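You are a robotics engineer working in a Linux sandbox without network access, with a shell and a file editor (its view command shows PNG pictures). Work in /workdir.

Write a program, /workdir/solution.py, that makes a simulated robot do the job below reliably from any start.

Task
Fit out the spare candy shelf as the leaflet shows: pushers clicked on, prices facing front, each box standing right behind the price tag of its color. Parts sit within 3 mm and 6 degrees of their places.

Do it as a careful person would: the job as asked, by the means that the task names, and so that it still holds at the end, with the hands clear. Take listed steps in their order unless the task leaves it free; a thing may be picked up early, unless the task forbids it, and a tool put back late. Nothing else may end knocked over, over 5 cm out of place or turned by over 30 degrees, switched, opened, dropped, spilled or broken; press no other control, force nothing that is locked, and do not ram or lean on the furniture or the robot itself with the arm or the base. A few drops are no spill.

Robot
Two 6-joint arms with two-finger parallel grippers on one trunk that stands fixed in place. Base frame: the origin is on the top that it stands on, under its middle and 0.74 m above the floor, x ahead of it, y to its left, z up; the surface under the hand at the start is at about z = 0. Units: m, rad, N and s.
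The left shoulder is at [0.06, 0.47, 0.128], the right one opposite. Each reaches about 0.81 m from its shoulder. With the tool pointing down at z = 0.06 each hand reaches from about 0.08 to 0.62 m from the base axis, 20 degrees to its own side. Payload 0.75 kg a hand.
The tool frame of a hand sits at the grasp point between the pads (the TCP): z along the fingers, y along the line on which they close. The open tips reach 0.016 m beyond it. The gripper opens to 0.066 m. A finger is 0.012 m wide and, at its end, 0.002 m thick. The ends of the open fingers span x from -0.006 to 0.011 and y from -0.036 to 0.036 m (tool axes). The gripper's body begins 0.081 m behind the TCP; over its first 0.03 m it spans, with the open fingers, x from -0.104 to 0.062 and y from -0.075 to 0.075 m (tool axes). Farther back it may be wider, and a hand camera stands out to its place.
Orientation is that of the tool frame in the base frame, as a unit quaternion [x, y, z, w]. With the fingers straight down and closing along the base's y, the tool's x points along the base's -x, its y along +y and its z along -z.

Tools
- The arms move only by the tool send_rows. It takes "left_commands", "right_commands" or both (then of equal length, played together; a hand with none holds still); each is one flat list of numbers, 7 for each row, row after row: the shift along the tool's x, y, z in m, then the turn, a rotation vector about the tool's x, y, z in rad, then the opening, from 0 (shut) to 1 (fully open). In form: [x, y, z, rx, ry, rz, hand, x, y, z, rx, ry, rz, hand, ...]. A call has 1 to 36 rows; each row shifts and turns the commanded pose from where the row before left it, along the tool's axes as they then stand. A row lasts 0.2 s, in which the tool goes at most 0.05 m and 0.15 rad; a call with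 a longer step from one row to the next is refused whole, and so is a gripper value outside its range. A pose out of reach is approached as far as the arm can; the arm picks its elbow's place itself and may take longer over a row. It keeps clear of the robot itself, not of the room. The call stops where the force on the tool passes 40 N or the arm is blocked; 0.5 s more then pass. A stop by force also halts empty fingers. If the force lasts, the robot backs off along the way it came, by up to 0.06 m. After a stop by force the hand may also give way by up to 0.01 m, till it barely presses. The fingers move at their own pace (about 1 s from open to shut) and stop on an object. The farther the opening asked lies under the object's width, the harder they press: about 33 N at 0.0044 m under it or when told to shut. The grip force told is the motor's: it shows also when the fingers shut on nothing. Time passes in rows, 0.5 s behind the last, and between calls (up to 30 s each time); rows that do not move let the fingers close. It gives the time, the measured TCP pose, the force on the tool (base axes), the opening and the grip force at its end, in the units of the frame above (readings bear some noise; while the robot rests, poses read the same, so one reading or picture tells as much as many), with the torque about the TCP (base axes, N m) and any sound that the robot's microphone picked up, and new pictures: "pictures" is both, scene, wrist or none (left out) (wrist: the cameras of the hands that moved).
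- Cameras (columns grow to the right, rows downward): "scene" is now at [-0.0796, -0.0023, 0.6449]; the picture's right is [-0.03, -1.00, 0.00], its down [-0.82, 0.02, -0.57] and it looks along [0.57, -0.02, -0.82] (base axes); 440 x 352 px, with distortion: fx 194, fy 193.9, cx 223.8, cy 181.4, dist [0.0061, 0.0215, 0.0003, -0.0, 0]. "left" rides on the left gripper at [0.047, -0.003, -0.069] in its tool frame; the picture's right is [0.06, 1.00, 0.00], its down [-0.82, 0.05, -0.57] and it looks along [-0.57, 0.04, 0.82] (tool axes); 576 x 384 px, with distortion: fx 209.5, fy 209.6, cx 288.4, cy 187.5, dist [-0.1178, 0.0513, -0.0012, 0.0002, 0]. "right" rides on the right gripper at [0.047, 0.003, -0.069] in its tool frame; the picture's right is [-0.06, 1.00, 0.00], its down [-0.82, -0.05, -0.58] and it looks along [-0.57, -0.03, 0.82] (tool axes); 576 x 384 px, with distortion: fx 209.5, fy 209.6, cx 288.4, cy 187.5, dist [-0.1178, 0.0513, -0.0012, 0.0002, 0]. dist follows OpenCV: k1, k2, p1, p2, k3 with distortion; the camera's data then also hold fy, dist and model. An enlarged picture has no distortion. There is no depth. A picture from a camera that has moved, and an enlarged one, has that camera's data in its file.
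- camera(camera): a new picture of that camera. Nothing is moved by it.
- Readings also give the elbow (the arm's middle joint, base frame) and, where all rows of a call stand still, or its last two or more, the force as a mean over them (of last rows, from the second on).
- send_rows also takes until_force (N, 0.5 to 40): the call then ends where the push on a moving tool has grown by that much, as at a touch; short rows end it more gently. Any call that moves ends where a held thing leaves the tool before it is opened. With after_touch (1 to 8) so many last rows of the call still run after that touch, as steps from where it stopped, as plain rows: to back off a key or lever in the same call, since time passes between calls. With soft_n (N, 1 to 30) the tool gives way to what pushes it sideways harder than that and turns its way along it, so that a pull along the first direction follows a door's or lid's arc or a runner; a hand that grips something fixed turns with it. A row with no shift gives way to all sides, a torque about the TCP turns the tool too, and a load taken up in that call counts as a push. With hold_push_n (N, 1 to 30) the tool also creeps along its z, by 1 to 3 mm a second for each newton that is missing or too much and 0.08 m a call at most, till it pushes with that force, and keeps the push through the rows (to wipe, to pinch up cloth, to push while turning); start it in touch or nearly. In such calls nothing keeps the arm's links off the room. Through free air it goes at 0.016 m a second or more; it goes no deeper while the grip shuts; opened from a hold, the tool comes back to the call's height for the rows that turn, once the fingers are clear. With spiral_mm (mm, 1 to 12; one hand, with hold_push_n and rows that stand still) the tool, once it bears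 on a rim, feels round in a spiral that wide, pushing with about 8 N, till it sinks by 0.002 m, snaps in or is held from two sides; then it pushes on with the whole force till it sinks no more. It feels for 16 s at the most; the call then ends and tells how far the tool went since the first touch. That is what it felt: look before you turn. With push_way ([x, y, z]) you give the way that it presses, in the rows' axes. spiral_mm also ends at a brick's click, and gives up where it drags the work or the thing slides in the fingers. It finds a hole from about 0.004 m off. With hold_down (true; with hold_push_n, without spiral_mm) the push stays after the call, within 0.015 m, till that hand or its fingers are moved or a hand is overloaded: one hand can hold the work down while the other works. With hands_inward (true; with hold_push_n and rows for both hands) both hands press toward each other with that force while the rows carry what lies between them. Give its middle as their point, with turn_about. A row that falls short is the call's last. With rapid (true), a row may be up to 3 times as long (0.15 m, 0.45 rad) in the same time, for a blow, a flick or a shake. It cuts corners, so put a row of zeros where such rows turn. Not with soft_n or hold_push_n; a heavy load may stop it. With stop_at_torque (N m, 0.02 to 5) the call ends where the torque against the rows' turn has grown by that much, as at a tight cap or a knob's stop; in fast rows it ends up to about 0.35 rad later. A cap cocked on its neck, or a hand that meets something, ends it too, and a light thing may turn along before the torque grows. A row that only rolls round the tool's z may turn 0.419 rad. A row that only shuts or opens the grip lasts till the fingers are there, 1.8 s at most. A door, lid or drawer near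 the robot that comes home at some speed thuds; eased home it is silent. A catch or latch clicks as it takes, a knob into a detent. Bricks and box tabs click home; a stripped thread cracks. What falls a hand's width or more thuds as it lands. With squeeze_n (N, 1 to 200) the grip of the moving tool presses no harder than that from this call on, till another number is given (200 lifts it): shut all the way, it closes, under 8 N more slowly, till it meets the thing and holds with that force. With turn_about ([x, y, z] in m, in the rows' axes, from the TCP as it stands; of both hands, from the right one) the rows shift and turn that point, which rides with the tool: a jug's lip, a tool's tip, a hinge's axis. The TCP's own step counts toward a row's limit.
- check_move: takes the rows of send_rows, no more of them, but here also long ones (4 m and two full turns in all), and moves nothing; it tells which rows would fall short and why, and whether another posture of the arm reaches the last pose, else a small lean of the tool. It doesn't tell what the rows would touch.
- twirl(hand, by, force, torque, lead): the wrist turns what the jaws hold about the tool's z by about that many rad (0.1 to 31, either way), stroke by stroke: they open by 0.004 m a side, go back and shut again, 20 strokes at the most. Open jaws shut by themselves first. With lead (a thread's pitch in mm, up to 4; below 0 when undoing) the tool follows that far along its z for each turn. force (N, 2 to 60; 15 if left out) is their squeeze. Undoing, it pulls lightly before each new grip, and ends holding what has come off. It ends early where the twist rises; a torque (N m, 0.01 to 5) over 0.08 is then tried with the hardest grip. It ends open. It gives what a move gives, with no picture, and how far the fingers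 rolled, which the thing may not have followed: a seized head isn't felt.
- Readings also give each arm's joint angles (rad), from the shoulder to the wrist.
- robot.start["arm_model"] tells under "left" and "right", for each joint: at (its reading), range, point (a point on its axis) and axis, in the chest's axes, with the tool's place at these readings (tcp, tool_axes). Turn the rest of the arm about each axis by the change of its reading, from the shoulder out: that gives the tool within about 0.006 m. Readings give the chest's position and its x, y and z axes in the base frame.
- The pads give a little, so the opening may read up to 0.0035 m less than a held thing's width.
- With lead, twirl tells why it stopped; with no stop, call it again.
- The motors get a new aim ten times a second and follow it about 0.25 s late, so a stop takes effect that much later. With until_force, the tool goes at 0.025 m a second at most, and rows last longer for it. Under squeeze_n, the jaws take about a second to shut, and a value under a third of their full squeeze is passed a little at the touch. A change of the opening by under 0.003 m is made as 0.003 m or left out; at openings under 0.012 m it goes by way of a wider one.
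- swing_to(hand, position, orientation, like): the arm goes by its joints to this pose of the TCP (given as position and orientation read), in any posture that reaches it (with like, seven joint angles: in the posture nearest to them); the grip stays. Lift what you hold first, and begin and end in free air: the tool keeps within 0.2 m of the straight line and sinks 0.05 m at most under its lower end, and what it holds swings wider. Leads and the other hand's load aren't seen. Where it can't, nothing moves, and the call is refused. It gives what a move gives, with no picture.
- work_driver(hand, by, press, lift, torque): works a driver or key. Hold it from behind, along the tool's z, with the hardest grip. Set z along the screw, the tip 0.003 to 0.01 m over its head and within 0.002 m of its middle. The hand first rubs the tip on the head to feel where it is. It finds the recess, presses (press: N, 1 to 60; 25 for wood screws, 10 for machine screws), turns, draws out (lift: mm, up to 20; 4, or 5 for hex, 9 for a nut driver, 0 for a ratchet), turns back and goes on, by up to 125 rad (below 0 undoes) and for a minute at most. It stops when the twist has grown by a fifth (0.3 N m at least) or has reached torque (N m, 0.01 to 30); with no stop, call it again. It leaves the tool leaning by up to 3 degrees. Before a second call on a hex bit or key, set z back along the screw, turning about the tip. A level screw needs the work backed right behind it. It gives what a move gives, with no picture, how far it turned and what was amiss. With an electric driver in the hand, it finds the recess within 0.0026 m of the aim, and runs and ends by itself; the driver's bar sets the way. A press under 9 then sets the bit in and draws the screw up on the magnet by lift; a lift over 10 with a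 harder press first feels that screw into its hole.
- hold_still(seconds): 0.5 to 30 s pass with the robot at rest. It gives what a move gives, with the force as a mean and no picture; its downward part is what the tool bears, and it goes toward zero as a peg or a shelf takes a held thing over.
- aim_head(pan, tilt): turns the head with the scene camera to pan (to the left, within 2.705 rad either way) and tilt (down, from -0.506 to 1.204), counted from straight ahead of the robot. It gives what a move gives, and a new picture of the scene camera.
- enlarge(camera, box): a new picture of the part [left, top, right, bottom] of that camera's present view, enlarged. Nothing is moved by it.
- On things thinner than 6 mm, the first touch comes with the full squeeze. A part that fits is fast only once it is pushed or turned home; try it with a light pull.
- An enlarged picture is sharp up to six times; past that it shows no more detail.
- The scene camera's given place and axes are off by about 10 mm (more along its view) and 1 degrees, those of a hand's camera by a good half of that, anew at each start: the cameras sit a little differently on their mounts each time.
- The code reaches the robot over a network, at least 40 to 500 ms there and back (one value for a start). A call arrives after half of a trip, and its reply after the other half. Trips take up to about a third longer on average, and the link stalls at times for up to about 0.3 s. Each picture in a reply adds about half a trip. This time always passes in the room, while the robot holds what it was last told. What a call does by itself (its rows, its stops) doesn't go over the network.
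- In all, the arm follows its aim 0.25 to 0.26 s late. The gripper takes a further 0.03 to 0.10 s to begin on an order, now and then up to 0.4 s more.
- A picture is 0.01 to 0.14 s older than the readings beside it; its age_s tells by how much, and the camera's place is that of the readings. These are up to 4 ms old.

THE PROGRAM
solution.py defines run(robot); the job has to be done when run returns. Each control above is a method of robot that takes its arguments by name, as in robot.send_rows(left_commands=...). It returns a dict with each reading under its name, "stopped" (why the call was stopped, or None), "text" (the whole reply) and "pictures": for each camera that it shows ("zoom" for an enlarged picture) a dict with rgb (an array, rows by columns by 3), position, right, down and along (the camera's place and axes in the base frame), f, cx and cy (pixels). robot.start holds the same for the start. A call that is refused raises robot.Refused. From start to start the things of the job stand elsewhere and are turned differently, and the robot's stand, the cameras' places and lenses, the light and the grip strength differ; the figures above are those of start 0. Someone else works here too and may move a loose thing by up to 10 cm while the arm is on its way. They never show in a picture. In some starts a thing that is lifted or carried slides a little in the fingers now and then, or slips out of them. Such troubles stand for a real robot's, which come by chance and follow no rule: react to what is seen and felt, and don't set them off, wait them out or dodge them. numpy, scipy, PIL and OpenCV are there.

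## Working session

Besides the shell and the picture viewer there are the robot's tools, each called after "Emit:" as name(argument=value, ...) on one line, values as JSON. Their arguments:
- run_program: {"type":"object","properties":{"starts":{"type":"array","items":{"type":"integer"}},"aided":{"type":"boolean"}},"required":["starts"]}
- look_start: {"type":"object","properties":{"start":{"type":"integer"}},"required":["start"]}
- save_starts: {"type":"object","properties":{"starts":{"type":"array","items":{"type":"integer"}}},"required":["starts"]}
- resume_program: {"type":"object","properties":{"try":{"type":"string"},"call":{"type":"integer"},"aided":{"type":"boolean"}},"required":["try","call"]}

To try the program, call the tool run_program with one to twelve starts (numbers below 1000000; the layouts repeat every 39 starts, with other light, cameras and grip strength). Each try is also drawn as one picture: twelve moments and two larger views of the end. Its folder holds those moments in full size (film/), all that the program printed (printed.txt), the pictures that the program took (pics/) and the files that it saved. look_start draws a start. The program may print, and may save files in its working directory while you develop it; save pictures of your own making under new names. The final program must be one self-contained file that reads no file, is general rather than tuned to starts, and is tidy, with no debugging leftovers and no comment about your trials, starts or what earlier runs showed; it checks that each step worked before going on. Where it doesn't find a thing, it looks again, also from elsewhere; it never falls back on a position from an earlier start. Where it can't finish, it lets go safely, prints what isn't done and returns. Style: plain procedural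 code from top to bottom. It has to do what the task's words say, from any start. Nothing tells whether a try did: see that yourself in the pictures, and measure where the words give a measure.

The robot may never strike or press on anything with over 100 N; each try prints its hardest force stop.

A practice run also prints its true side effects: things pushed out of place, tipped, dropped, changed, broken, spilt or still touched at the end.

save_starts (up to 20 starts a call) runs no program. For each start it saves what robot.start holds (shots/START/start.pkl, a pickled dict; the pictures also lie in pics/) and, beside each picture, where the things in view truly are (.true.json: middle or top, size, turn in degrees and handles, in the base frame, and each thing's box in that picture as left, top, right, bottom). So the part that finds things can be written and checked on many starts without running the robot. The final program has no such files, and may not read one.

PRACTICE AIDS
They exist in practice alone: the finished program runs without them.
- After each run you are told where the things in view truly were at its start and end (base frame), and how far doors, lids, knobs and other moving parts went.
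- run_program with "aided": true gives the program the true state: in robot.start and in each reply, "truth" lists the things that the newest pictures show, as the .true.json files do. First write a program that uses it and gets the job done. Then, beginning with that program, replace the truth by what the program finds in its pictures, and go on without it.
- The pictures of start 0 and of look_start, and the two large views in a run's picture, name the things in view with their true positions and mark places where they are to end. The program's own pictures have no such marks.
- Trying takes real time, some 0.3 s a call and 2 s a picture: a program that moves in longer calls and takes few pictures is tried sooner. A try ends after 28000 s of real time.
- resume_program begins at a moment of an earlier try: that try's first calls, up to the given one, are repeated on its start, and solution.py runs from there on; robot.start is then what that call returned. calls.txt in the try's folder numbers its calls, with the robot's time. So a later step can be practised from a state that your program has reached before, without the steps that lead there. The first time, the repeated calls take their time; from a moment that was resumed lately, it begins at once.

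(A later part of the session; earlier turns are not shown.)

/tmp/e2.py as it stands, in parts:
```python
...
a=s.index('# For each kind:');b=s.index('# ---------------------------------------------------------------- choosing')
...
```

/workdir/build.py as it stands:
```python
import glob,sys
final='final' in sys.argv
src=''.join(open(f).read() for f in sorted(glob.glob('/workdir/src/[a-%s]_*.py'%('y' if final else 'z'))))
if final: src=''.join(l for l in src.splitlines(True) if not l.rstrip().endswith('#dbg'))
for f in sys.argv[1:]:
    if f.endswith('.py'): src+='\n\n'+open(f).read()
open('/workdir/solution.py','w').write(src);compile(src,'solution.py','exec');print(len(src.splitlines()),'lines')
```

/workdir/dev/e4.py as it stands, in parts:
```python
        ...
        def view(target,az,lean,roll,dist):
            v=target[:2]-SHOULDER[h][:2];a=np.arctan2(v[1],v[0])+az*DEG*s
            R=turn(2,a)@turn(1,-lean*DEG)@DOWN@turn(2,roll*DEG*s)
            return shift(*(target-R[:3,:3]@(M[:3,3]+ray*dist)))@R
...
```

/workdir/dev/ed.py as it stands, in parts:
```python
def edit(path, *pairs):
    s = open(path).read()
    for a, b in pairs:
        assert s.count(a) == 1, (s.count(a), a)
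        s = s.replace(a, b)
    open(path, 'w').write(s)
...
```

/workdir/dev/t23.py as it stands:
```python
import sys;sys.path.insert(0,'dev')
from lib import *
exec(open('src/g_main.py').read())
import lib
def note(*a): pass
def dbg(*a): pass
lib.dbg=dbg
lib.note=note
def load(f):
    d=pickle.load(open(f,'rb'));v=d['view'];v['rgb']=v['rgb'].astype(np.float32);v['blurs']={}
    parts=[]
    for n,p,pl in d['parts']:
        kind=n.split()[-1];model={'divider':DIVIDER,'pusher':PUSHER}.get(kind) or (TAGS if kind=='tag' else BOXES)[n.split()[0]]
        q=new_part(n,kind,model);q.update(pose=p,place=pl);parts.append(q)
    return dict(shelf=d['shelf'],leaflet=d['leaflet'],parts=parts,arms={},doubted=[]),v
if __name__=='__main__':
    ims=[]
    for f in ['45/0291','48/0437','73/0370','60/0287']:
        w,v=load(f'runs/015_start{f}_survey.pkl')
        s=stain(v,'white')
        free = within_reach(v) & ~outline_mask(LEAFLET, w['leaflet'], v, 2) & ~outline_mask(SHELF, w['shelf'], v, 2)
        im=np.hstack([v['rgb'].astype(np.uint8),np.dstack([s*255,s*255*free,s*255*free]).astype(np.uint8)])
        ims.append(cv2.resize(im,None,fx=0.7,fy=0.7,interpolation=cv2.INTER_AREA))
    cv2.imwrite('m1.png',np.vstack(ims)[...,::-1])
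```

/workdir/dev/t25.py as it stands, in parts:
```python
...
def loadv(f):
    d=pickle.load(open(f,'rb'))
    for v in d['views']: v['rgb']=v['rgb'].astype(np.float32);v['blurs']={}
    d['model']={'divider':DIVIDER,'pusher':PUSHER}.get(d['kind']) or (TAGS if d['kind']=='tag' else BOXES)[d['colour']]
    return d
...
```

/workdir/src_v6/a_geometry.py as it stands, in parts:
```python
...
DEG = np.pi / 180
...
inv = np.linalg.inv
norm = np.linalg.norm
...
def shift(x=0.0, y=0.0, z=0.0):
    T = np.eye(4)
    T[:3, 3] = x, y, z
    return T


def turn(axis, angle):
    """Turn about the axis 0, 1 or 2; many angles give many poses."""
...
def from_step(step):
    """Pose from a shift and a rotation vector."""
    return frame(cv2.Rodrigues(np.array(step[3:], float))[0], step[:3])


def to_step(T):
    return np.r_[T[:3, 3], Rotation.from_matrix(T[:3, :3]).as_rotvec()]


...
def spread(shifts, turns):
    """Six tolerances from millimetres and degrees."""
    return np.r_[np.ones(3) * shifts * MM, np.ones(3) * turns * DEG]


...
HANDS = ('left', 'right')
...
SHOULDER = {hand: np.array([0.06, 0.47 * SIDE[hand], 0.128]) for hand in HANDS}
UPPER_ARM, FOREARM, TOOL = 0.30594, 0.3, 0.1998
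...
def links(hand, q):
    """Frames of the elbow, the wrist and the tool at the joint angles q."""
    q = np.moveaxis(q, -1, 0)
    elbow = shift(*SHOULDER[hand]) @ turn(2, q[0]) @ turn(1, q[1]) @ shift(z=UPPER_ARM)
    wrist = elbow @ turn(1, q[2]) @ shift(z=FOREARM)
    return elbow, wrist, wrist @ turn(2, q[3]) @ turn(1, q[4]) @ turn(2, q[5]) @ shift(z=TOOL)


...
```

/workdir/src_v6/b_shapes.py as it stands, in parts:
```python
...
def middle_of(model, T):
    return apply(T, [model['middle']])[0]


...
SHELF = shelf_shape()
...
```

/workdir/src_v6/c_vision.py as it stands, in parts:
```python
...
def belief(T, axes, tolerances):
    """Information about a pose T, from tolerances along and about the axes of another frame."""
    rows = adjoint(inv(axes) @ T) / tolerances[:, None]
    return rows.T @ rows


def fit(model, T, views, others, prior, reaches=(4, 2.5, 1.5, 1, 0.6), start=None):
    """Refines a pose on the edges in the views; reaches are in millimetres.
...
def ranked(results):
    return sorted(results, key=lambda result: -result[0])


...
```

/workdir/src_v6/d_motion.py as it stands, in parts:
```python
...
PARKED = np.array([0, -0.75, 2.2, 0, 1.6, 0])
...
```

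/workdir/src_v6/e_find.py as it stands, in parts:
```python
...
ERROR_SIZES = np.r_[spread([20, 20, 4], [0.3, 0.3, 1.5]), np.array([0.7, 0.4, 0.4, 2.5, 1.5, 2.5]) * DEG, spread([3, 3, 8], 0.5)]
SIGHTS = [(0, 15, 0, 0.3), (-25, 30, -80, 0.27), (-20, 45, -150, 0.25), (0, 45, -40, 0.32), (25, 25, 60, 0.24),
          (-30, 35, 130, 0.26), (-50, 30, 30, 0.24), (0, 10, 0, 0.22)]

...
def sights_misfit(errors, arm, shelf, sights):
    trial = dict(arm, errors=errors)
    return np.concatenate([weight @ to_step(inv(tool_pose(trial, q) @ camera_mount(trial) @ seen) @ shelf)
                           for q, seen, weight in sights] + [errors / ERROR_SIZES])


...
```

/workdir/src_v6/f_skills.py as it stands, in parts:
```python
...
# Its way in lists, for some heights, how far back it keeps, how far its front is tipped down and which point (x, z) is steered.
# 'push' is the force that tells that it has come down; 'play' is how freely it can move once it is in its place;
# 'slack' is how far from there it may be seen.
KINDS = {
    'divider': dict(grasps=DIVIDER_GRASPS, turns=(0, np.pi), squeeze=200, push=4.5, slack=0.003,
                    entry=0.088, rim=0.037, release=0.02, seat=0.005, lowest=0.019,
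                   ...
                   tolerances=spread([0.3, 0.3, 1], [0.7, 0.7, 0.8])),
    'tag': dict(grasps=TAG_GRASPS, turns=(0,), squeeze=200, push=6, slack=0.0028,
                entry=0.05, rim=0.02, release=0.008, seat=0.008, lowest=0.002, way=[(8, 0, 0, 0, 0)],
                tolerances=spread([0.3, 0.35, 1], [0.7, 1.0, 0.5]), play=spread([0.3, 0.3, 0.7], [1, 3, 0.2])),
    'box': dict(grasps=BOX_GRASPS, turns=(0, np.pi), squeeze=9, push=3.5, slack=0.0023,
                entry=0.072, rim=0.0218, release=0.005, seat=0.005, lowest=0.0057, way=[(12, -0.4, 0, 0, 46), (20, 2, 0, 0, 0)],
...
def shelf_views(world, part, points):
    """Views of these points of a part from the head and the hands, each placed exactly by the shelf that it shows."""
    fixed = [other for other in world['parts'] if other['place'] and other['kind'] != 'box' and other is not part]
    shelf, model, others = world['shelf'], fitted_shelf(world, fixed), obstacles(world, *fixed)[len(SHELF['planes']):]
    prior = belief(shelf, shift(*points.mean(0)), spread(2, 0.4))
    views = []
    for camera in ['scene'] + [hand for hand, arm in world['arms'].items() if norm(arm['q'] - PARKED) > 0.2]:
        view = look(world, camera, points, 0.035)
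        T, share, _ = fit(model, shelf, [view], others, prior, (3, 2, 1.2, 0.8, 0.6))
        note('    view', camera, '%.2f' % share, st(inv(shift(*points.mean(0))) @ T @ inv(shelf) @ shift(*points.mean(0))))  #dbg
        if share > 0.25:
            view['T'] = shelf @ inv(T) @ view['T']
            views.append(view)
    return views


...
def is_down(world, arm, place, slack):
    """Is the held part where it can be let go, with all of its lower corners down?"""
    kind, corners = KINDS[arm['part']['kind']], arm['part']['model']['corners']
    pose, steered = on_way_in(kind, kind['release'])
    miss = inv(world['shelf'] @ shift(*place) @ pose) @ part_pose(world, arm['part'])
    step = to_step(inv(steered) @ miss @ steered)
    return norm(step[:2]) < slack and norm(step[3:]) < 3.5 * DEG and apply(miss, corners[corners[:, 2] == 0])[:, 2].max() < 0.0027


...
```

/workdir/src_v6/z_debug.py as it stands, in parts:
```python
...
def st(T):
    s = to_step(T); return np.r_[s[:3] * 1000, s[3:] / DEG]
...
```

```bash
cd /workdir && cat > dev/t64.py <<'E'
from t25 import *
def grav(hand,q):
    def U(q):
        e,w,t=links(hand,q);return 1.0*e[...,2,3]+1.0*w[...,2,3]+1.0*(t@shift(-0.01,0,-0.11))[...,2,3]
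    return (U(q+np.eye(6)*1e-5)-U(q))/1e-5
F={'none':lambda a:np.zeros((1,6)),'gain':lambda a:(a['q']-PARKED)[None],'sincos':lambda a:np.array([np.sin(a['q']),np.cos(a['q'])]),
   'sag':lambda a:(grav(a['hand'],a['q'])/[1,.5,.3,.1,.1,.02])[None],'lead':lambda a:0.3*np.sign(a['lead'])[None],'gsign':lambda a:0.5*np.tanh(grav(a['hand'],a['q'])/[1,.02,.02,.01,.01,.003])[None]}
for f in sorted(glob.glob('runs/024*/sights.pkl')):
    D=pickle.load(open(f,'rb'))
    for hand in HANDS:
        S=[d for d in D if d['arm']['hand']==hand and d['seen']];arm=S[-1]['arm'];shelf=S[0]['shelf'];out=[]
        for name,fn in F.items():
            B=[fn(d['arm']) for d in S];n=B[0].size
            def res(x):
                return np.r_[sights_misfit(x[:18],arm,shelf,[(d['arm']['q']+(b*x[18:].reshape(b.shape)).sum(0),*d['seen']) for d,b in zip(S,B)]),x[18:]/(0.7*DEG)]
            r=least_squares(res,np.r_[arm['errors'],np.zeros(n)],method='lm',x_scale=np.r_[ERROR_SIZES,np.ones(n)*DEG])
            out.append((name,(r.fun**2).sum(),r.x[18:]/DEG))
        print(f[5:17],hand,' '.join('%s %.0f'%o[:2] for o in out),'|',min(out,key=lambda o:o[1])[0],np.round(min(out,key=lambda o:o[1])[2],2),flush=True)
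E
python3 dev/t64.py
```

```text
024_start129 left none 52 gain 48 sincos 44 sag 50 lead 46 gsign 49 | sincos [ 0.14  0.01  0.05 -0.09 -0.23 -0.01 -0.02  0.01  0.09 -0.05 -0.1   0.01]
024_start129 right none 525 gain 423 sincos 318 sag 430 lead 407 gsign 483 | sincos [ 0.97  0.26  0.08  0.02 -0.11 -0.03  0.33  0.77 -0.29 -0.1  -0.15  0.01]
024_start131 left none 277 gain 213 sincos 131 sag 223 lead 205 gsign 233 | sincos [ 0.82 -0.09 -0.13  0.03 -0.06 -0.06 -0.42  0.05 -0.13 -0.22 -0.05 -0.05]
024_start131 right none 88 gain 82 sincos 73 sag 81 lead 80 gsign 83 | sincos [ 0.04  0.09 -0.23 -0.02  0.5  -0.01 -0.05  0.19  0.01 -0.05  0.33 -0.  ]
024_start134 left none 181 gain 122 sincos 73 sag 128 lead 137 gsign 116 | sincos [ 1.5   0.09 -0.01  0.02  0.05 -0.06 -0.74 -0.2  -0.27  0.17 -0.17 -0.01]
024_start134 right none 81 gain 70 sincos 57 sag 69 lead 73 gsign 74 | sincos [ 0.22  0.02 -0.09  0.05  0.19 -0.02  0.25  0.19 -0.11  0.03  0.04  0.02]
024_start136 left none 641 gain 536 sincos 313 sag 525 lead 500 gsign 595 | sincos [ 1.63  0.04 -0.46  0.34  1.1   0.03 -0.59  0.07 -0.68 -0.13  0.49  0.04]
024_start136 right none 246 gain 220 sincos 185 sag 172 lead 213 gsign 215 | sag [ 0.   -0.05 -0.15  0.33  0.46  0.1 ]
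024_start141 left none 67 gain 56 sincos 49 sag 60 lead 56 gsign 63 | sincos [ 0.12 -0.03 -0.07 -0.02  0.01 -0.02 -0.23  0.09  0.03  0.1   0.04  0.02]
024_start141 right none 107 gain 87 sincos 59 sag 82 lead 99 gsign 99 | sincos [ 0.68  0.1   0.22  0.08  0.04 -0.01  0.34 -0.09 -0.22 -0.18 -0.24  0.01]
024_start143 left none 106 gain 88 sincos 68 sag 77 lead 86 gsign 87 | sincos [ 0.44  0.05  0.16  0.11 -0.25 -0.05 -0.55  0.1  -0.06  0.12 -0.31 -0.03]
024_start143 right none 149 gain 121 sincos 110 sag 114 lead 115 gsign 137 | sincos [ 0.09  0.14  0.05  0.06 -0.03 -0.01  0.3   0.33 -0.08 -0.05 -0.14  0.02]
```

```bash
cd /workdir && cat > dev/t65.py <<'E'
from t25 import *
def tool(hand,q,x,where,e):
    q=q+x[6:12];E=[np.eye(4)]*7
    if where is not None:E[where]=from_step(e)
    return from_step(x[:6])@shift(*SHOULDER[hand])@E[0]@turn(2,q[0])@E[1]@turn(1,q[1])@shift(z=UPPER_ARM)@E[2]@turn(1,q[2])@shift(z=FOREARM)@E[3]@turn(2,q[3])@E[4]@turn(1,q[4])@E[5]@turn(2,q[5])@shift(z=TOOL)@E[6]
for f in sorted(glob.glob('runs/024*/sights.pkl')):
    D=pickle.load(open(f,'rb'))
    for hand in HANDS:
        S=[d for d in D if d['arm']['hand']==hand and d['seen']];arm=S[-1]['arm'];shelf=S[0]['shelf'];out=[]
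        for where in [None,0,1,2,3,4,5,6]:
            def res(x):
                return np.concatenate([d['seen'][1]@to_step(inv(tool(hand,d['arm']['q'],x,where,x[18:])@arm['mount']@from_step(x[12:18])@d['seen'][0])@shelf) for d in S]+[x[:18]/ERROR_SIZES,x[18:]/spread(4,1.5)])
            r=least_squares(res,np.r_[arm['errors'],np.zeros(6)],method='lm',x_scale=np.r_[ERROR_SIZES,spread(4,1.5)])
            out.append((str(where),(r.fun**2).sum(),r.x[18:]/spread(1,1),r.x))
        print(f[5:17],hand,' '.join('%s:%.0f'%o[:2] for o in out),'|',min(out,key=lambda o:o[1])[0],np.round(min(out,key=lambda o:o[1])[2],1),np.round(out[0][3][6:12]/DEG,1),flush=True)
E
python3 dev/t65.py
```

```text
024_start129 left None:52 0:50 1:49 2:47 3:47 4:50 5:44 6:49 | 5 [-0.3  0.5 -2.   0.1  0.3  1.1] [-0.1 -0.1 -0.5  0.2  0.6  4.2]
024_start129 right None:525 0:521 1:481 2:258 3:385 4:324 5:304 6:520 | 2 [ 3.2 -0.5 -0.9  0.1  0.6 -0.5] [ 0.4  0.8 -0.  -1.8 -2.8 -0.8]
024_start131 left None:277 0:274 1:248 2:256 3:222 4:221 5:236 6:275 | 4 [-0.5 -1.7  0.1 -0.1 -1.2 -1.2] [ 0.3 -0.3 -0.1 -4.6 -2.5 -0.3]
024_start131 right None:88 0:87 1:81 2:82 3:82 4:74 5:70 6:82 | 5 [-0.5  0.7 -3.6  0.  -0.8  0.7] [-0.2  0.2 -0.3  0.5 -1.7  2.6]
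024_start134 left None:181 0:180 1:177 2:133 3:159 4:136 5:125 6:176 | 5 [-0.   0.8  4.1  0.2 -1.6 -0.5] [-0.1  0.  -0.  -0.  -3.2 -1.6]
024_start134 right None:81 0:80 1:79 2:68 3:78 4:75 5:70 6:75 | 2 [-0.1 -0.3  0.1  0.   0.1 -0.2] [-0.1 -0.   0.2  1.   1.1 -4.4]
024_start136 left None:641 0:639 1:486 2:291 3:441 4:303 5:236 6:639 | 5 [ 0.4 -0.8 -1.6  0.4  1.9  0.3] [-0.3  0.3  0.6  4.5  3.6  1.6]
024_start136 right None:246 0:237 1:196 2:138 3:171 4:178 5:156 6:241 | 2 [-0.9  0.3 -0.   0.1 -0.5 -0.3] [-0.6 -0.2 -0.3  5.3  1.   0.2]
024_start141 left None:67 0:66 1:56 2:61 3:60 4:62 5:62 6:61 | 1 [-1.3 -0.4 -0.6 -0.  -0.2 -0.4] [-0.2 -0.2 -0.   2.7  0.4 -2.6]
024_start141 right None:107 0:107 1:93 2:77 3:83 4:72 5:68 6:105 | 5 [-0.6  0.7  0.7 -0.   0.6  0.9] [ 0.  -0.2  0.4 -1.   1.1  3.5]
024_start143 left None:106 0:104 1:87 2:79 3:94 4:98 5:84 6:102 | 2 [-1.9  0.5  0.2 -0.1  0.2  0.1] [ 0.1 -0.4  0.5 -0.5  1.   2.3]
024_start143 right None:149 0:147 1:128 2:117 3:102 4:124 5:124 6:148 | 3 [-1.8 -0.2  1.4 -0.1 -0.6 -1.2] [ 0.5  0.3 -0.6 -4.7 -1.3 -1.6]
```

```bash
cd /workdir && cat > dev/t66.py <<'E'
from t25 import *
def tool(hand,q,x,e):
    q=q+x[6:12]+e[:6]*np.sin(q)+e[6:12]*np.cos(q);E=[from_step(s) for s in e[12:].reshape(-1,6)]
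    return from_step(x[:6])@shift(*SHOULDER[hand])@turn(2,q[:,0])@turn(1,q[:,1])@shift(z=UPPER_ARM)@E[0]@turn(1,q[:,2])@shift(z=FOREARM)@turn(2,q[:,3])@E[1]@turn(1,q[:,4])@E[2]@turn(2,q[:,5])@shift(z=TOOL)
P={'none':(1e-4,1e-4,1e-4),'sc':(.5,1e-4,1e-4),'geo':(1e-4,1,.4),'both':(.4,1,.3)}
for f in sorted(glob.glob('runs/024*/sights.pkl')):
    D=pickle.load(open(f,'rb'))
    for hand in HANDS:
        S=[d for d in D if d['arm']['hand']==hand and d['seen']];arm=S[-1]['arm'];shelf=S[0]['shelf'];out=[]
        Q=np.array([d['arm']['q'] for d in S]);SE=np.array([d['seen'][0] for d in S]);W=np.array([d['seen'][1] for d in S])
        for name,(a,b,c) in P.items():
            sz=np.r_[ERROR_SIZES,np.ones(12)*a*DEG,np.tile(spread(b,c),3)]
            def raw(x):return np.array([to_step(T) for T in inv(tool(hand,Q,x,x[18:])@arm['mount']@from_step(x[12:18])@SE)@shelf])
            def res(x):return np.r_[(W@raw(x)[...,None]).ravel(),x/sz]
            r=least_squares(res,np.r_[arm['errors'],np.zeros(30)],method='lm',x_scale=sz);L=[]
            for i in range(len(S)):
                k=np.arange(len(r.fun))//6!=i
                x=r.x-np.linalg.lstsq(r.jac[k]*sz,r.fun[k],rcond=None)[0]*sz
                L.append(norm(raw(x)[i,:3])*1000)
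            out.append('%s %.0f loo %.2f max %.1f'%(name,(r.fun**2).sum(),np.mean(L),max(L)))
        print(f[5:17],hand,' | '.join(out),flush=True)
E
python3 dev/t66.py
```

```text
024_start129 left none 52 loo 0.22 max 0.4 | sc 44 loo 0.30 max 0.7 | geo 40 loo 0.22 max 0.4 | both 33 loo 0.27 max 0.5
024_start129 right none 525 loo 0.74 max 2.7 | sc 322 loo 0.75 max 2.3 | geo 201 loo 0.82 max 2.2 | both 106 loo 0.78 max 1.7
024_start131 left none 277 loo 0.75 max 1.5 | sc 132 loo 0.76 max 1.3 | geo 167 loo 0.88 max 1.5 | both 72 loo 0.65 max 1.1
024_start131 right none 88 loo 0.34 max 0.6 | sc 74 loo 0.45 max 0.7 | geo 65 loo 0.38 max 0.6 | both 56 loo 0.46 max 0.9
024_start134 left none 181 loo 0.64 max 1.2 | sc 78 loo 0.47 max 1.3 | geo 100 loo 0.66 max 1.4 | both 46 loo 0.47 max 0.9
024_start134 right none 81 loo 0.29 max 0.8 | sc 57 loo 0.31 max 0.7 | geo 56 loo 0.32 max 0.8 | both 43 loo 0.37 max 0.9
024_start136 left none 641 loo 1.17 max 3.1 | sc 322 loo 1.35 max 3.4 | geo 154 loo 0.97 max 2.1 | both 83 loo 1.04 max 2.1
024_start136 right none 245 loo 0.51 max 1.7 | sc 186 loo 0.69 max 1.5 | geo 93 loo 0.46 max 1.3 | both 60 loo 0.43 max 0.9
024_start141 left none 67 loo 0.31 max 0.5 | sc 50 loo 0.36 max 0.5 | geo 57 loo 0.42 max 0.9 | both 45 loo 0.50 max 1.0
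024_start141 right none 107 loo 0.42 max 0.9 | sc 61 loo 0.33 max 0.6 | geo 55 loo 0.36 max 0.7 | both 31 loo 0.35 max 0.7
024_start143 left none 106 loo 0.43 max 1.1 | sc 69 loo 0.52 max 1.5 | geo 63 loo 0.47 max 0.9 | both 37 loo 0.54 max 1.1
024_start143 right none 149 loo 0.45 max 1.1 | sc 111 loo 0.54 max 0.9 | geo 94 loo 0.51 max 1.0 | both 74 loo 0.62 max 1.1
```

```bash
cd /workdir && cat > dev/t67.py <<'E'
from t25 import *
from multiprocessing import Pool
def one(f):
    rng=np.random.default_rng(hash(f)%1000)
    d=loadv(f);shelf=d['shelf'];out=[]
    mid=shift(*middle_of(d['model'],d['T']))
    for v in d['views'][1:]:
        T0,s0,_=fit(SHELF,shelf,[v],d['rest'],belief(shelf,mid,spread(2,.4)),(1.2,0.8,0.6))
        for amp in (0,1):
            e=mid@from_step(amp*rng.normal(size=6)*spread(3,0.5))@inv(mid)@shelf
            t0=time.time()
            T1,s1,_=fit(SHELF,e,[v],d['rest'],belief(e,mid,spread(2,.4)),(3,2,1.2,0.8,0.6));t1=time.time()
            R=[(s1,T1)]+[fit(SHELF,e,[v],d['rest'],belief(e,mid,spread(3,.6)),(5,3,2,1.2,0.8,0.6),shift(*s)@e)[1::-1] for s in np.r_[v['T'][:3,:3].T,-v['T'][:3,:3].T]*0.004]
            s2,T2=ranked(R)[0]
            dd=lambda T:norm(st(inv(mid)@T@inv(T0)@mid)[:3])
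            out.append((amp,s0,s1,s2,dd(T1),dd(T2),t1-t0,time.time()-t1))
            if amp==0 and dd(T2)>0.6:print(f[5:],d['kind'],'%.2f %.2f'%(s0,s2),st(inv(mid)@T2@inv(T0)@mid),flush=True)
    return out
fs=[f for f in sorted(glob.glob('runs/02[13]*/*_grip.pkl')) if '141' not in f and '136' not in f]
with Pool(4) as p:R=np.array(sum(p.map(one,fs),[]))
for amp in (0,1):
    r=R[R[:,0]==amp];print(amp,len(r),'single ok',(r[:,4]<0.6).mean(),'multi ok',(r[:,5]<0.6).mean(),'multi>=s0',(r[:,3]>r[:,1]-0.03).mean(),r[:,6:].mean(0), 'bad single shares',np.percentile(r[r[:,4]>1,2],[10,50,90,99]) if amp else '', 'bad multi', np.sort(r[r[:,5]>1,3]))
E
nproc; OMP_NUM_THREADS=1 OPENBLAS_NUM_THREADS=1 python3 dev/t67.py
```

```text
2
021_start121/0730_grip.pkl box 0.66 0.73 [ 1.84  0.02 -0.12 -0.08 -0.02  0.01]
021_start121/0730_grip.pkl box 0.79 0.82 [-0.08 -0.54 -1.53  0.43  0.11  0.  ]
021_start118/0480_grip.pkl tag 0.66 0.67 [ 0.25 -0.53 -0.19  0.08 -0.03  0.14]
021_start117/0146_grip.pkl divider 0.72 0.73 [ 0.37 -0.98 -1.27  0.34 -0.56  0.07]
021_start118/0710_grip.pkl box 0.81 0.84 [ 1.17 -0.3   1.11  0.81  0.31 -0.25]
021_start118/0710_grip.pkl box 0.87 0.87 [-2.22  0.29  0.04 -0.04 -0.01 -0.01]
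021_start117/0146_grip.pkl divider 0.67 0.67 [ 0.11 -1.24 -0.06  0.42  0.08 -0.04]
021_start118/0730_grip.pkl box 0.78 0.81 [ 1.04 -0.07  1.08  0.88  0.26 -0.24]
021_start118/0730_grip.pkl box 0.83 0.80 [-0.16  0.48 -0.73  0.04  0.08  0.07]
021_start117/0157_grip.pkl divider 0.74 0.75 [-0.   -1.21  0.01  0.48  0.02 -0.03]
021_start118/0830_grip.pkl box 0.58 0.66 [ 1.25 -0.28  1.72  0.26  0.01  0.37]
021_start122/0156_grip.pkl divider 0.75 0.80 [ 0.56 -0.61 -0.75  0.27 -0.31 -0.03]
021_start118/0830_grip.pkl box 0.76 0.78 [ 0.09 -0.32 -0.9   0.3   0.14 -0.02]
021_start117/0179_grip.pkl divider 0.65 0.69 [ 0.04 -1.    0.18  0.56  0.01 -0.13]
021_start118/0855_grip.pkl box 0.61 0.81 [ 0.04  0.32  1.57 -0.01 -0.03  0.03]
021_start117/0620_grip.pkl box 0.87 0.89 [ 0.76  0.08  0.12  0.03  0.28 -0.2 ]
021_start117/0740_grip.pkl box 0.81 0.83 [ 0.01 -1.01  1.22 -0.04 -0.07 -0.06]
021_start123/0435_grip.pkl tag 0.75 0.83 [ 1.86  0.43  1.27  0.83 -0.31 -0.39]
021_start121/0151_grip.pkl divider 0.71 0.72 [ 0.2   0.65 -0.93  0.37  0.06  0.1 ]
021_start117/0740_grip.pkl box 0.86 0.86 [ 1.88  0.02 -0.31  0.07 -0.05  0.01]
021_start123/0455_grip.pkl tag 0.70 0.79 [ 2.44  0.99  1.59  0.87 -0.28 -0.35]
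021_start122/0465_grip.pkl tag 0.78 0.79 [-2.14  0.07 -0.43 -0.05  0.04  0.  ]
021_start122/0670_grip.pkl box 0.83 0.84 [ 1.2  -0.14  0.86  0.41 -0.24  0.19]
021_start122/0670_grip.pkl box 0.80 0.86 [ 0.16 -0.02 -0.87  0.07  0.38  0.18]
021_start121/0190_grip.pkl divider 0.69 0.71 [-0.97  1.75 -1.42  0.39  0.04 -0.04]
021_start122/0690_grip.pkl box 0.78 0.79 [ 1.54 -0.08  0.02  0.07 -0.1   0.11]
021_start122/0725_grip.pkl box 0.54 0.76 [ 1.04 -0.8  -0.8  -0.06 -0.03  0.06]
021_start123/0695_grip.pkl box 0.64 0.77 [ 0.13  0.65 -1.09 -0.14  0.27  0.15]
021_start122/0725_grip.pkl box 0.73 0.76 [ 0.15 -0.49 -1.3   0.41  0.23 -0.01]
021_start123/0790_grip.pkl box 0.76 0.76 [ 1.81 -0.24 -0.19  0.01 -0.01  0.07]
021_start126/0670_grip.pkl tag 0.75 0.80 [-3.19 -0.8  -3.14  0.09  0.41 -0.24]
021_start126/0810_grip.pkl box 0.77 0.79 [ 0.65 -0.45  0.59  0.24 -0.25  0.13]
021_start126/0810_grip.pkl box 0.71 0.82 [ 2.44  0.09 -1.85 -0.08  0.01  0.07]
021_start126/0870_grip.pkl box 0.68 0.72 [ 1.38 -0.24 -0.12 -0.07 -0.09  0.03]
021_start126/0870_grip.pkl box 0.82 0.82 [-0.04 -0.59 -1.48  0.49  0.1   0.01]
021_start124/0173_grip.pkl divider 0.78 0.80 [ 0.16 -0.19 -1.24  0.23  0.36  0.03]
021_start127/0150_grip.pkl divider 0.69 0.71 [ 0.91 -0.11  0.44  0.05  0.48 -0.02]
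021_start127/0150_grip.pkl divider 0.72 0.72 [ 0.13  1.63 -0.17 -0.42  0.06  0.1 ]
021_start125/0690_grip.pkl box 0.76 0.81 [ 0.3   0.55 -1.17 -0.12  0.31  0.2 ]
021_start128/0695_grip.pkl box 0.81 0.83 [ 1.31 -0.5   0.87  0.37 -0.35  0.22]
021_start127/0182_grip.pkl divider 0.56 0.66 [ 0.11  1.28 -0.69 -0.6   0.31  0.45]
021_start124/0230_grip.pkl divider 0.66 0.67 [-0.94  0.07  0.09  0.01 -0.11 -0.01]
021_start127/0425_grip.pkl tag 0.77 0.82 [-1.28 -0.33 -0.79 -0.7  -0.14  0.06]
021_start127/0745_grip.pkl box 0.82 0.83 [ 0.   -1.03  1.24 -0.04 -0.07 -0.06]
021_start129/0198_grip.pkl divider 0.67 0.71 [-1.48 -1.68 -0.94  0.06 -0.04 -0.04]
021_start126/0400_grip.pkl tag 0.49 0.54 [ 1.06 -0.32  0.28 -0.1  -0.18  0.11]
021_start129/0615_grip.pkl tag 0.75 0.81 [ 1.66  0.85  1.75  0.09 -0.14  0.03]
021_start129/0795_grip.pkl box 0.71 0.78 [-2.89 -2.13 -6.52 -0.43  0.47 -0.14]
023_start131/0143_grip.pkl divider 0.67 0.72 [ 0.1   0.68 -0.67 -0.45 -0.1   0.  ]
023_start132/0810_grip.pkl box 0.82 0.86 [-0.69  2.7   6.29  0.25 -0.3   0.12]
023_start132/0810_grip.pkl box 0.76 0.76 [ 1.77  0.07 -0.06 -0.01 -0.1  -0.  ]
023_start131/0180_grip.pkl divider 0.69 0.73 [ 0.72  0.94 -1.11  0.87  0.03  0.09]
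021_start130/0146_grip.pkl divider 0.70 0.76 [ 0.44 -0.53 -0.84  0.33 -0.31 -0.04]
023_start134/0220_grip.pkl divider 0.51 0.53 [-1.43 -1.39 -0.92  0.14 -0.12 -0.  ]
023_start131/0380_grip.pkl pusher 0.76 0.79 [-2.42  0.2  -0.39  0.17 -0.03 -0.01]
023_start131/0425_grip.pkl tag 0.60 0.63 [-0.82  0.43 -0.87 -0.95  0.5   0.38]
021_start130/0345_grip.pkl pusher 0.74 0.76 [ 0.64 -0.19 -1.05  0.07 -0.27  0.11]
021_start130/0420_grip.pkl tag 0.82 0.83 [ 0.69  0.63  0.47 -0.02  0.22 -0.21]
023_start133/0182_grip.pkl divider 0.63 0.63 [-0.01  0.88 -0.02 -0.73 -0.15 -0.05]
021_start130/0545_grip.pkl tag 0.55 0.66 [-0.37 -0.29 -0.44  0.02 -0.02 -0.02]
023_start133/0680_grip.pkl box 0.78 0.79 [-1.76  0.09  0.08  0.    0.14 -0.09]
023_start133/0680_grip.pkl box 0.88 0.88 [-0.18  0.38 -1.73 -0.38  0.15  0.31]
023_start133/0685_grip.pkl box 0.76 0.80 [-1.58  0.09  0.01 -0.04  0.2  -0.13]
021_start130/0745_grip.pkl box 0.78 0.80 [ 1.71  0.4  -0.34  0.12 -0.13 -0.05]
023_start140/0185_grip.pkl divider 0.61 0.66 [ 0.54  0.68 -0.9   0.47  0.66  0.53]
023_start133/0730_grip.pkl box 0.78 0.78 [ 0.02 -0.53 -1.39  0.45  0.12 -0.02]
023_start134/0075_grip.pkl divider 0.78 0.82 [ 0.92  0.79 -2.32 -0.74 -0.15 -0.08]
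023_start142/0635_grip.pkl box 0.85 0.90 [ 0.98 -0.25  0.65  0.4   0.29 -0.21]
023_start142/0685_grip.pkl box 0.80 0.82 [ 0.64  0.18 -0.06 -0.17 -0.01 -0.02]
023_start140/0415_grip.pkl tag 0.70 0.84 [-2.7  -2.12 -1.86 -1.02  0.39  0.31]
023_start140/0540_grip.pkl tag 0.73 0.77 [-1.18 -0.12  0.05  0.    0.05  0.  ]
023_start144/0430_grip.pkl tag 0.73 0.80 [-1.29 -0.08 -1.07 -0.99  0.21  0.03]
023_start144/0445_grip.pkl tag 0.72 0.79 [-1.25 -0.22 -1.04 -1.03  0.18  0.06]
023_start143/0168_grip.pkl divider 0.68 0.69 [ 0.54  0.52 -0.39  0.94  0.43  0.32]
023_start144/0555_grip.pkl tag 0.80 0.82 [ 0.28  0.61 -1.77 -0.22  0.18  0.05]
023_start143/0205_grip.pkl pusher 0.61 0.62 [-1.99 -0.99  0.85  0.87 -0.41  0.37]
023_start144/0795_grip.pkl box 0.85 0.86 [ 1.59 -0.21 -0.37  0.06 -0.08  0.03]
023_start148/0660_grip.pkl box 0.74 0.84 [-0.72  1.52 -2.69  0.08 -0.04 -0.  ]
023_start143/0520_grip.pkl tag 0.77 0.80 [ 2.2   1.21  2.28  0.06 -0.37  0.1 ]
023_start142/0530_grip.pkl tag 0.75 0.76 [-0.55 -0.14 -0.5  -0.01  0.    0.01]
023_start142/0530_grip.pkl tag 0.80 0.82 [ 0.16  0.23 -0.75  0.09 -0.01  0.  ]
023_start143/0705_grip.pkl box 0.71 0.75 [ 0.31 -0.5  -1.46  0.43  0.28 -0.  ]
023_start145/0191_grip.pkl divider 0.66 0.67 [ 0.69  0.83 -0.92  0.77  0.63  0.53]
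0 524 single ok 0.9790076335877863 multi ok 0.8416030534351145 multi>=s0 1.0 [0.05 0.35] bad single shares  bad multi [0.53 0.54 0.62 0.63 0.66 0.66 0.66 0.67 0.67 0.69 0.71 0.71 0.71 0.72 0.72 0.72 0.73 0.73 0.73 0.75 0.75 0.76 0.76 0.76 0.76 0.76 0.76 0.77 0.77 0.78 0.78 0.79 0.79 0.79 0.79 0.79 0.79 0.8  0.8
 0.8  0.8  0.8  0.8  0.8  0.81 0.81 0.81 0.81 0.82 0.82 0.82 0.82 0.82 0.82 0.83 0.83 0.83 0.83 0.83 0.84 0.84 0.84 0.84 0.86 0.86 0.86 0.87 0.88 0.9 ]
1 524 single ok 0.15458015267175573 multi ok 0.5896946564885496 multi>=s0 0.8645038167938931 [0.05 0.35] bad single shares [0.12 0.42 0.76 0.89] bad multi [0.15 0.2  0.21 0.28 0.32 0.34 0.36 0.4  0.44 0.45 0.46 0.46 0.47 0.5  0.52 0.52 0.53 0.53 0.53 0.53 0.56 0.57 0.57 0.59 0.6  0.6  0.6  0.6  0.62 0.62 0.62 0.62 0.63 0.63 0.64 0.64 0.64 0.64 0.64
 0.65 0.65 0.65 0.66 0.66 0.66 0.66 0.66 0.67 0.67 0.67 0.67 0.68 0.68 0.68 0.68 0.68 0.69 0.69 0.69 0.69 0.7  0.7  0.7  0.7  0.7  0.71 0.71 0.71 0.71 0.71 0.71 0.72 0.72 0.72 0.72 0.72 0.72 0.72
 0.72 0.73 0.73 0.74 0.75 0.75 0.75 0.76 0.76 0.76 0.76 0.77 0.77 0.77 0.77 0.77 0.77 0.78 0.78 0.79 0.79 0.79 0.79 0.79 0.79 0.79 0.79 0.79 0.79 0.79 0.79 0.79 0.79 0.8  0.8  0.8  0.8  0.8  0.8
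 0.8  0.8  0.8  0.8  0.8  0.81 0.81 0.81 0.81 0.81 0.82 0.82 0.82 0.82 0.82 0.82 0.82 0.82 0.82 0.83 0.83 0.83 0.83 0.83 0.83 0.83 0.84 0.84 0.84 0.84 0.84 0.84 0.84 0.85 0.86 0.86 0.87 0.88 0.89
 0.9  0.9  0.9  0.9  0.91 0.91 0.92 0.92 0.92 0.93]
```

```bash
cd /workdir && python3 - <<'E'
exec(open('dev/ed.py').read())
edit('src/f_skills.py',
("""        T, share, _ = fit(model, shelf, [view], others, prior, (3, 2, 1.2, 0.8, 0.6))
""","""        T, share, _ = fit(model, shelf, [view], others, prior, (3, 2, 1.2, 0.8, 0.6))
        if share < 0.55:
            starts = [shift(*nudge) @ shelf for nudge in itertools.product((-0.004, 0, 0.004), repeat=3)]
            fits = [fit(model, shelf, [view], others, prior / 4, (5, 3, 2, 1.2, 0.8, 0.6), start) for start in starts]
            T, share, _ = max(fits, key=lambda result: result[1] - 20 * norm(result[0][:3, 3] - shelf[:3, 3]))
"""),
("        if share > 0.25:\n            view['T']","        if share > 0.38:\n            view['T']"),
("[:, 2].max() < 0.0027","[:, 2].max() < kind['air']"),
("push=4.5, slack=0.003,","push=4.5, air=0.0027, slack=0.003,"),
("push=6, slack=0.0028,","push=6, air=0.0027, slack=0.0028,"),
("push=3.5, slack=0.0023,","push=3.5, air=0.0037, slack=0.0023,"),
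("""# 'push' is the force that tells that it has come down; 'play' is how freely it can move once it is in its place;
# 'slack' is how far from there it may be seen.""","""# 'push' is the force that tells that it has come down, 'air' the gap that may then be left under it; 'play' is how freely it can
# move once it is in its place, 'slack' how far from there it may be seen."""))
edit('src/e_find.py',
("(-50, 30, 30, 0.24), (0, 10, 0, 0.22)]","(-50, 30, 30, 0.24), (0, 10, 0, 0.22), (20, 40, -120, 0.25), (-60, 45, -100, 0.22),\n          (10, 35, 150, 0.22), (30, 45, 10, 0.26), (-40, 15, 90, 0.28), (40, 30, -60, 0.22)]"),
("< 2.8:","< 4.5:"))
E
grep -n -B12 -A12 "not where it was" runs/023_start132/log.txt | cut -c1-160;  grep -n -B6 -A12 "not where it was" runs/023_start142/log.txt | cut -c1-160
```

```text
147-     lower [ 0.1  0.4  1.2 -0.9 -0.1] z 10.5 [3.9 6.8 5.9] 
148-     lower [ 0.3  0.6  1.5 -1.  -0.3] z 10.5 [3.6 5.5 7.8] 
149-     press 10 [61.1 80.5 10.4  1.1 -1.  -0.4] [-6.11, 1.36, 6.09] 
150-     press 15 [61.7 79.5 10.3  0.6 -0.9 -0.5] [-7.35, 4.04, 11.47] 
151-     press 20 [61.9 78.2  9.8  0.  -0.8 -0.7] [-10.26, 4.55, 16.49] 
152-  !! call 269 540.7 None {'heard': 'snap'}
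153-     press 25 [62.8 76.5  9.  -0.3 -0.8 -0.9] [-7.77, 11.26, 21.47] {'heard': 'snap'}
154-    shelf 0.79 [ 1.  -4.  -0.4]
155-   0278_stock divider like 0.86 off [-0.1  0.1  0.7 -0.  -0.2 -0. ] 564.0
156-   0278_stock divider like 0.89 off [ 0.1  0.  -1.  -0.   0.2 -0. ] 564.0
157-PLAN pusher 7.8 [('left', 116), ('right', 28)] 564.0
158-   0287_take pusher none 577.3
159:TROUBLE the pusher is not where it was [581.0, 289] 
160-    shelf 0.79 [-0.  0.  0.]
161-   0293_stock divider like 0.86 off [-0.1  0.1  0.7 -0.  -0.2 -0. ] 589.6
162-   0293_stock divider like 0.89 off [ 0.1  0.  -1.  -0.   0.2 -0. ] 589.6
163-PLAN pusher 7.4 [('left', 117), ('right', 26)] 589.6
164-   0302_take pusher like 0.68 moved [-0.2 -0.5 -1.3  0.1  0.2 -0.4] 602.1
165-   0304_take pusher like 0.62 moved [ 0.1 -0.3  0.1 -0.   0.   0.1] 605.1
166-   closed 0.0292 [-0.3  0.1 -0.3  0.1  0.1  0.2]
167-   0311_grip pusher like 0.44 moved [-0.4  0.9 -0.5 -0.  -0.1 -0.1] 622.3
168-   0314_take pusher like 0.76 moved [-0.9  1.3  2.6 -0.2  0.3  0.1] 630.5
169-   0317_take pusher like 0.72 moved [ 0.  -0.1 -0.  -0.2  0.  -0. ] 635.1
170-   closed 0.003 [ 1.   0.1  1.1  0.2  0.1 -0.1]
171-    shelf 0.81 [ 0.  0. -0.]
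119-   0190_done divider like 0.74 off [-0.1 -0.1 -0.2  0.  -0.2  0. ] 325.0
120-    shelf 0.83 [ 0. -0.  0.]
121-   0195_stock divider like 0.89 off [-0.   0.  -0.4 -0.  -0.1  0. ] 341.2
122-   0195_stock divider like 0.86 off [-0.1  0.   0.  -0.  -0.2 -0. ] 341.2
123-PLAN pusher 2.6 [('left', 27)] 341.2
124-   0204_take pusher none 349.3
125:TROUBLE the pusher is not where it was [352.0, 206] 
126-    shelf 0.83 [-0.  0. -0.]
127-   0210_stock divider like 0.88 off [-0.  -0.  -0.9  0.  -0.1  0. ] 358.1
128-   0210_stock divider like 0.87 off [-0.1  0.  -0.5 -0.  -0.1  0. ] 358.1
129-PLAN pusher 2.9 [('left', 25)] 358.1
130-   0219_take pusher like 0.89 moved [ 0.5 -0.4 -0.2 -0.  -0.3 -0.1] 367.6
131-   0223_take pusher like 0.86 moved [ 0.1  0.1 -0.2  0.  -0.1 -0.1] 373.0
132-   closed 0.0028 [ 1.3  0.5  1.1 -0.1  0.   0.3]
133-    shelf 0.86 [-0.  -0.1  0. ]
134-    view scene 0.87 [-0.2  0.2 -0.1 -0.1 -0.1 -0. ]
135-    view left 0.85 [-0.1 -0.2  0.3  0.2 -0.1 -0. ]
136-    view right 0.79 [ 0.1 -0.   0.1  0.   0.1  0.1]
137-   0233_grip pusher like 0.59 moved [-0.  -0.2  0.   0.1  0.   0.1] 390.4
```

```bash
cd /workdir && ls runs/023_start132 | grep "^02[89]\|^030"| tr '\n' ' '; ls runs/023_start142 | grep "^02[01]"| tr '\n' ' '; python3 - <<'E'
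from PIL import Image
import glob
W=Image.new('RGB',(1800,720))
for r,(d,fs) in enumerate([('132',['0284_survey','0287_take','0299_survey']),('142',['0201_survey','0204_take','0216_survey'])]):
    for c,f in enumerate(fs):
        im=Image.open(f'runs/023_start{d}/{f}.jpg');im.thumbnail((600,360));W.paste(im,(600*c,360*r))
W.save('m1.png')
E
```

```text
0284_survey.jpg 0287_take.jpg 0299_survey.jpg 0302_take.jpg 0304_take.jpg 0201_survey.jpg 0204_take.jpg 0216_survey.jpg 0219_take.jpg 
```

View /workdir/m1.png

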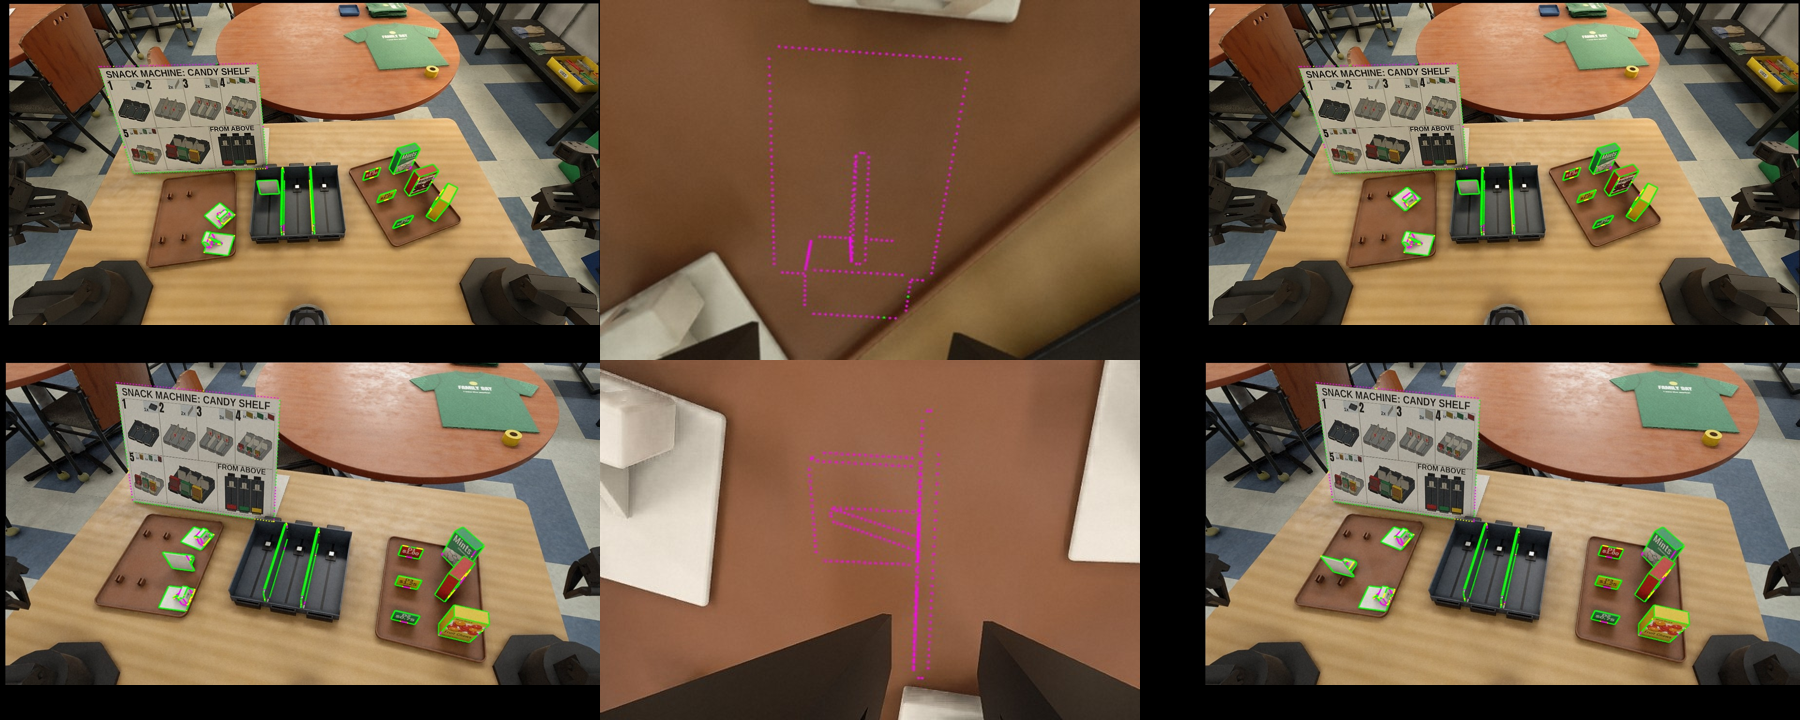

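```bash
cd /workdir && python3 build.py
```

```text
1952 lines
```

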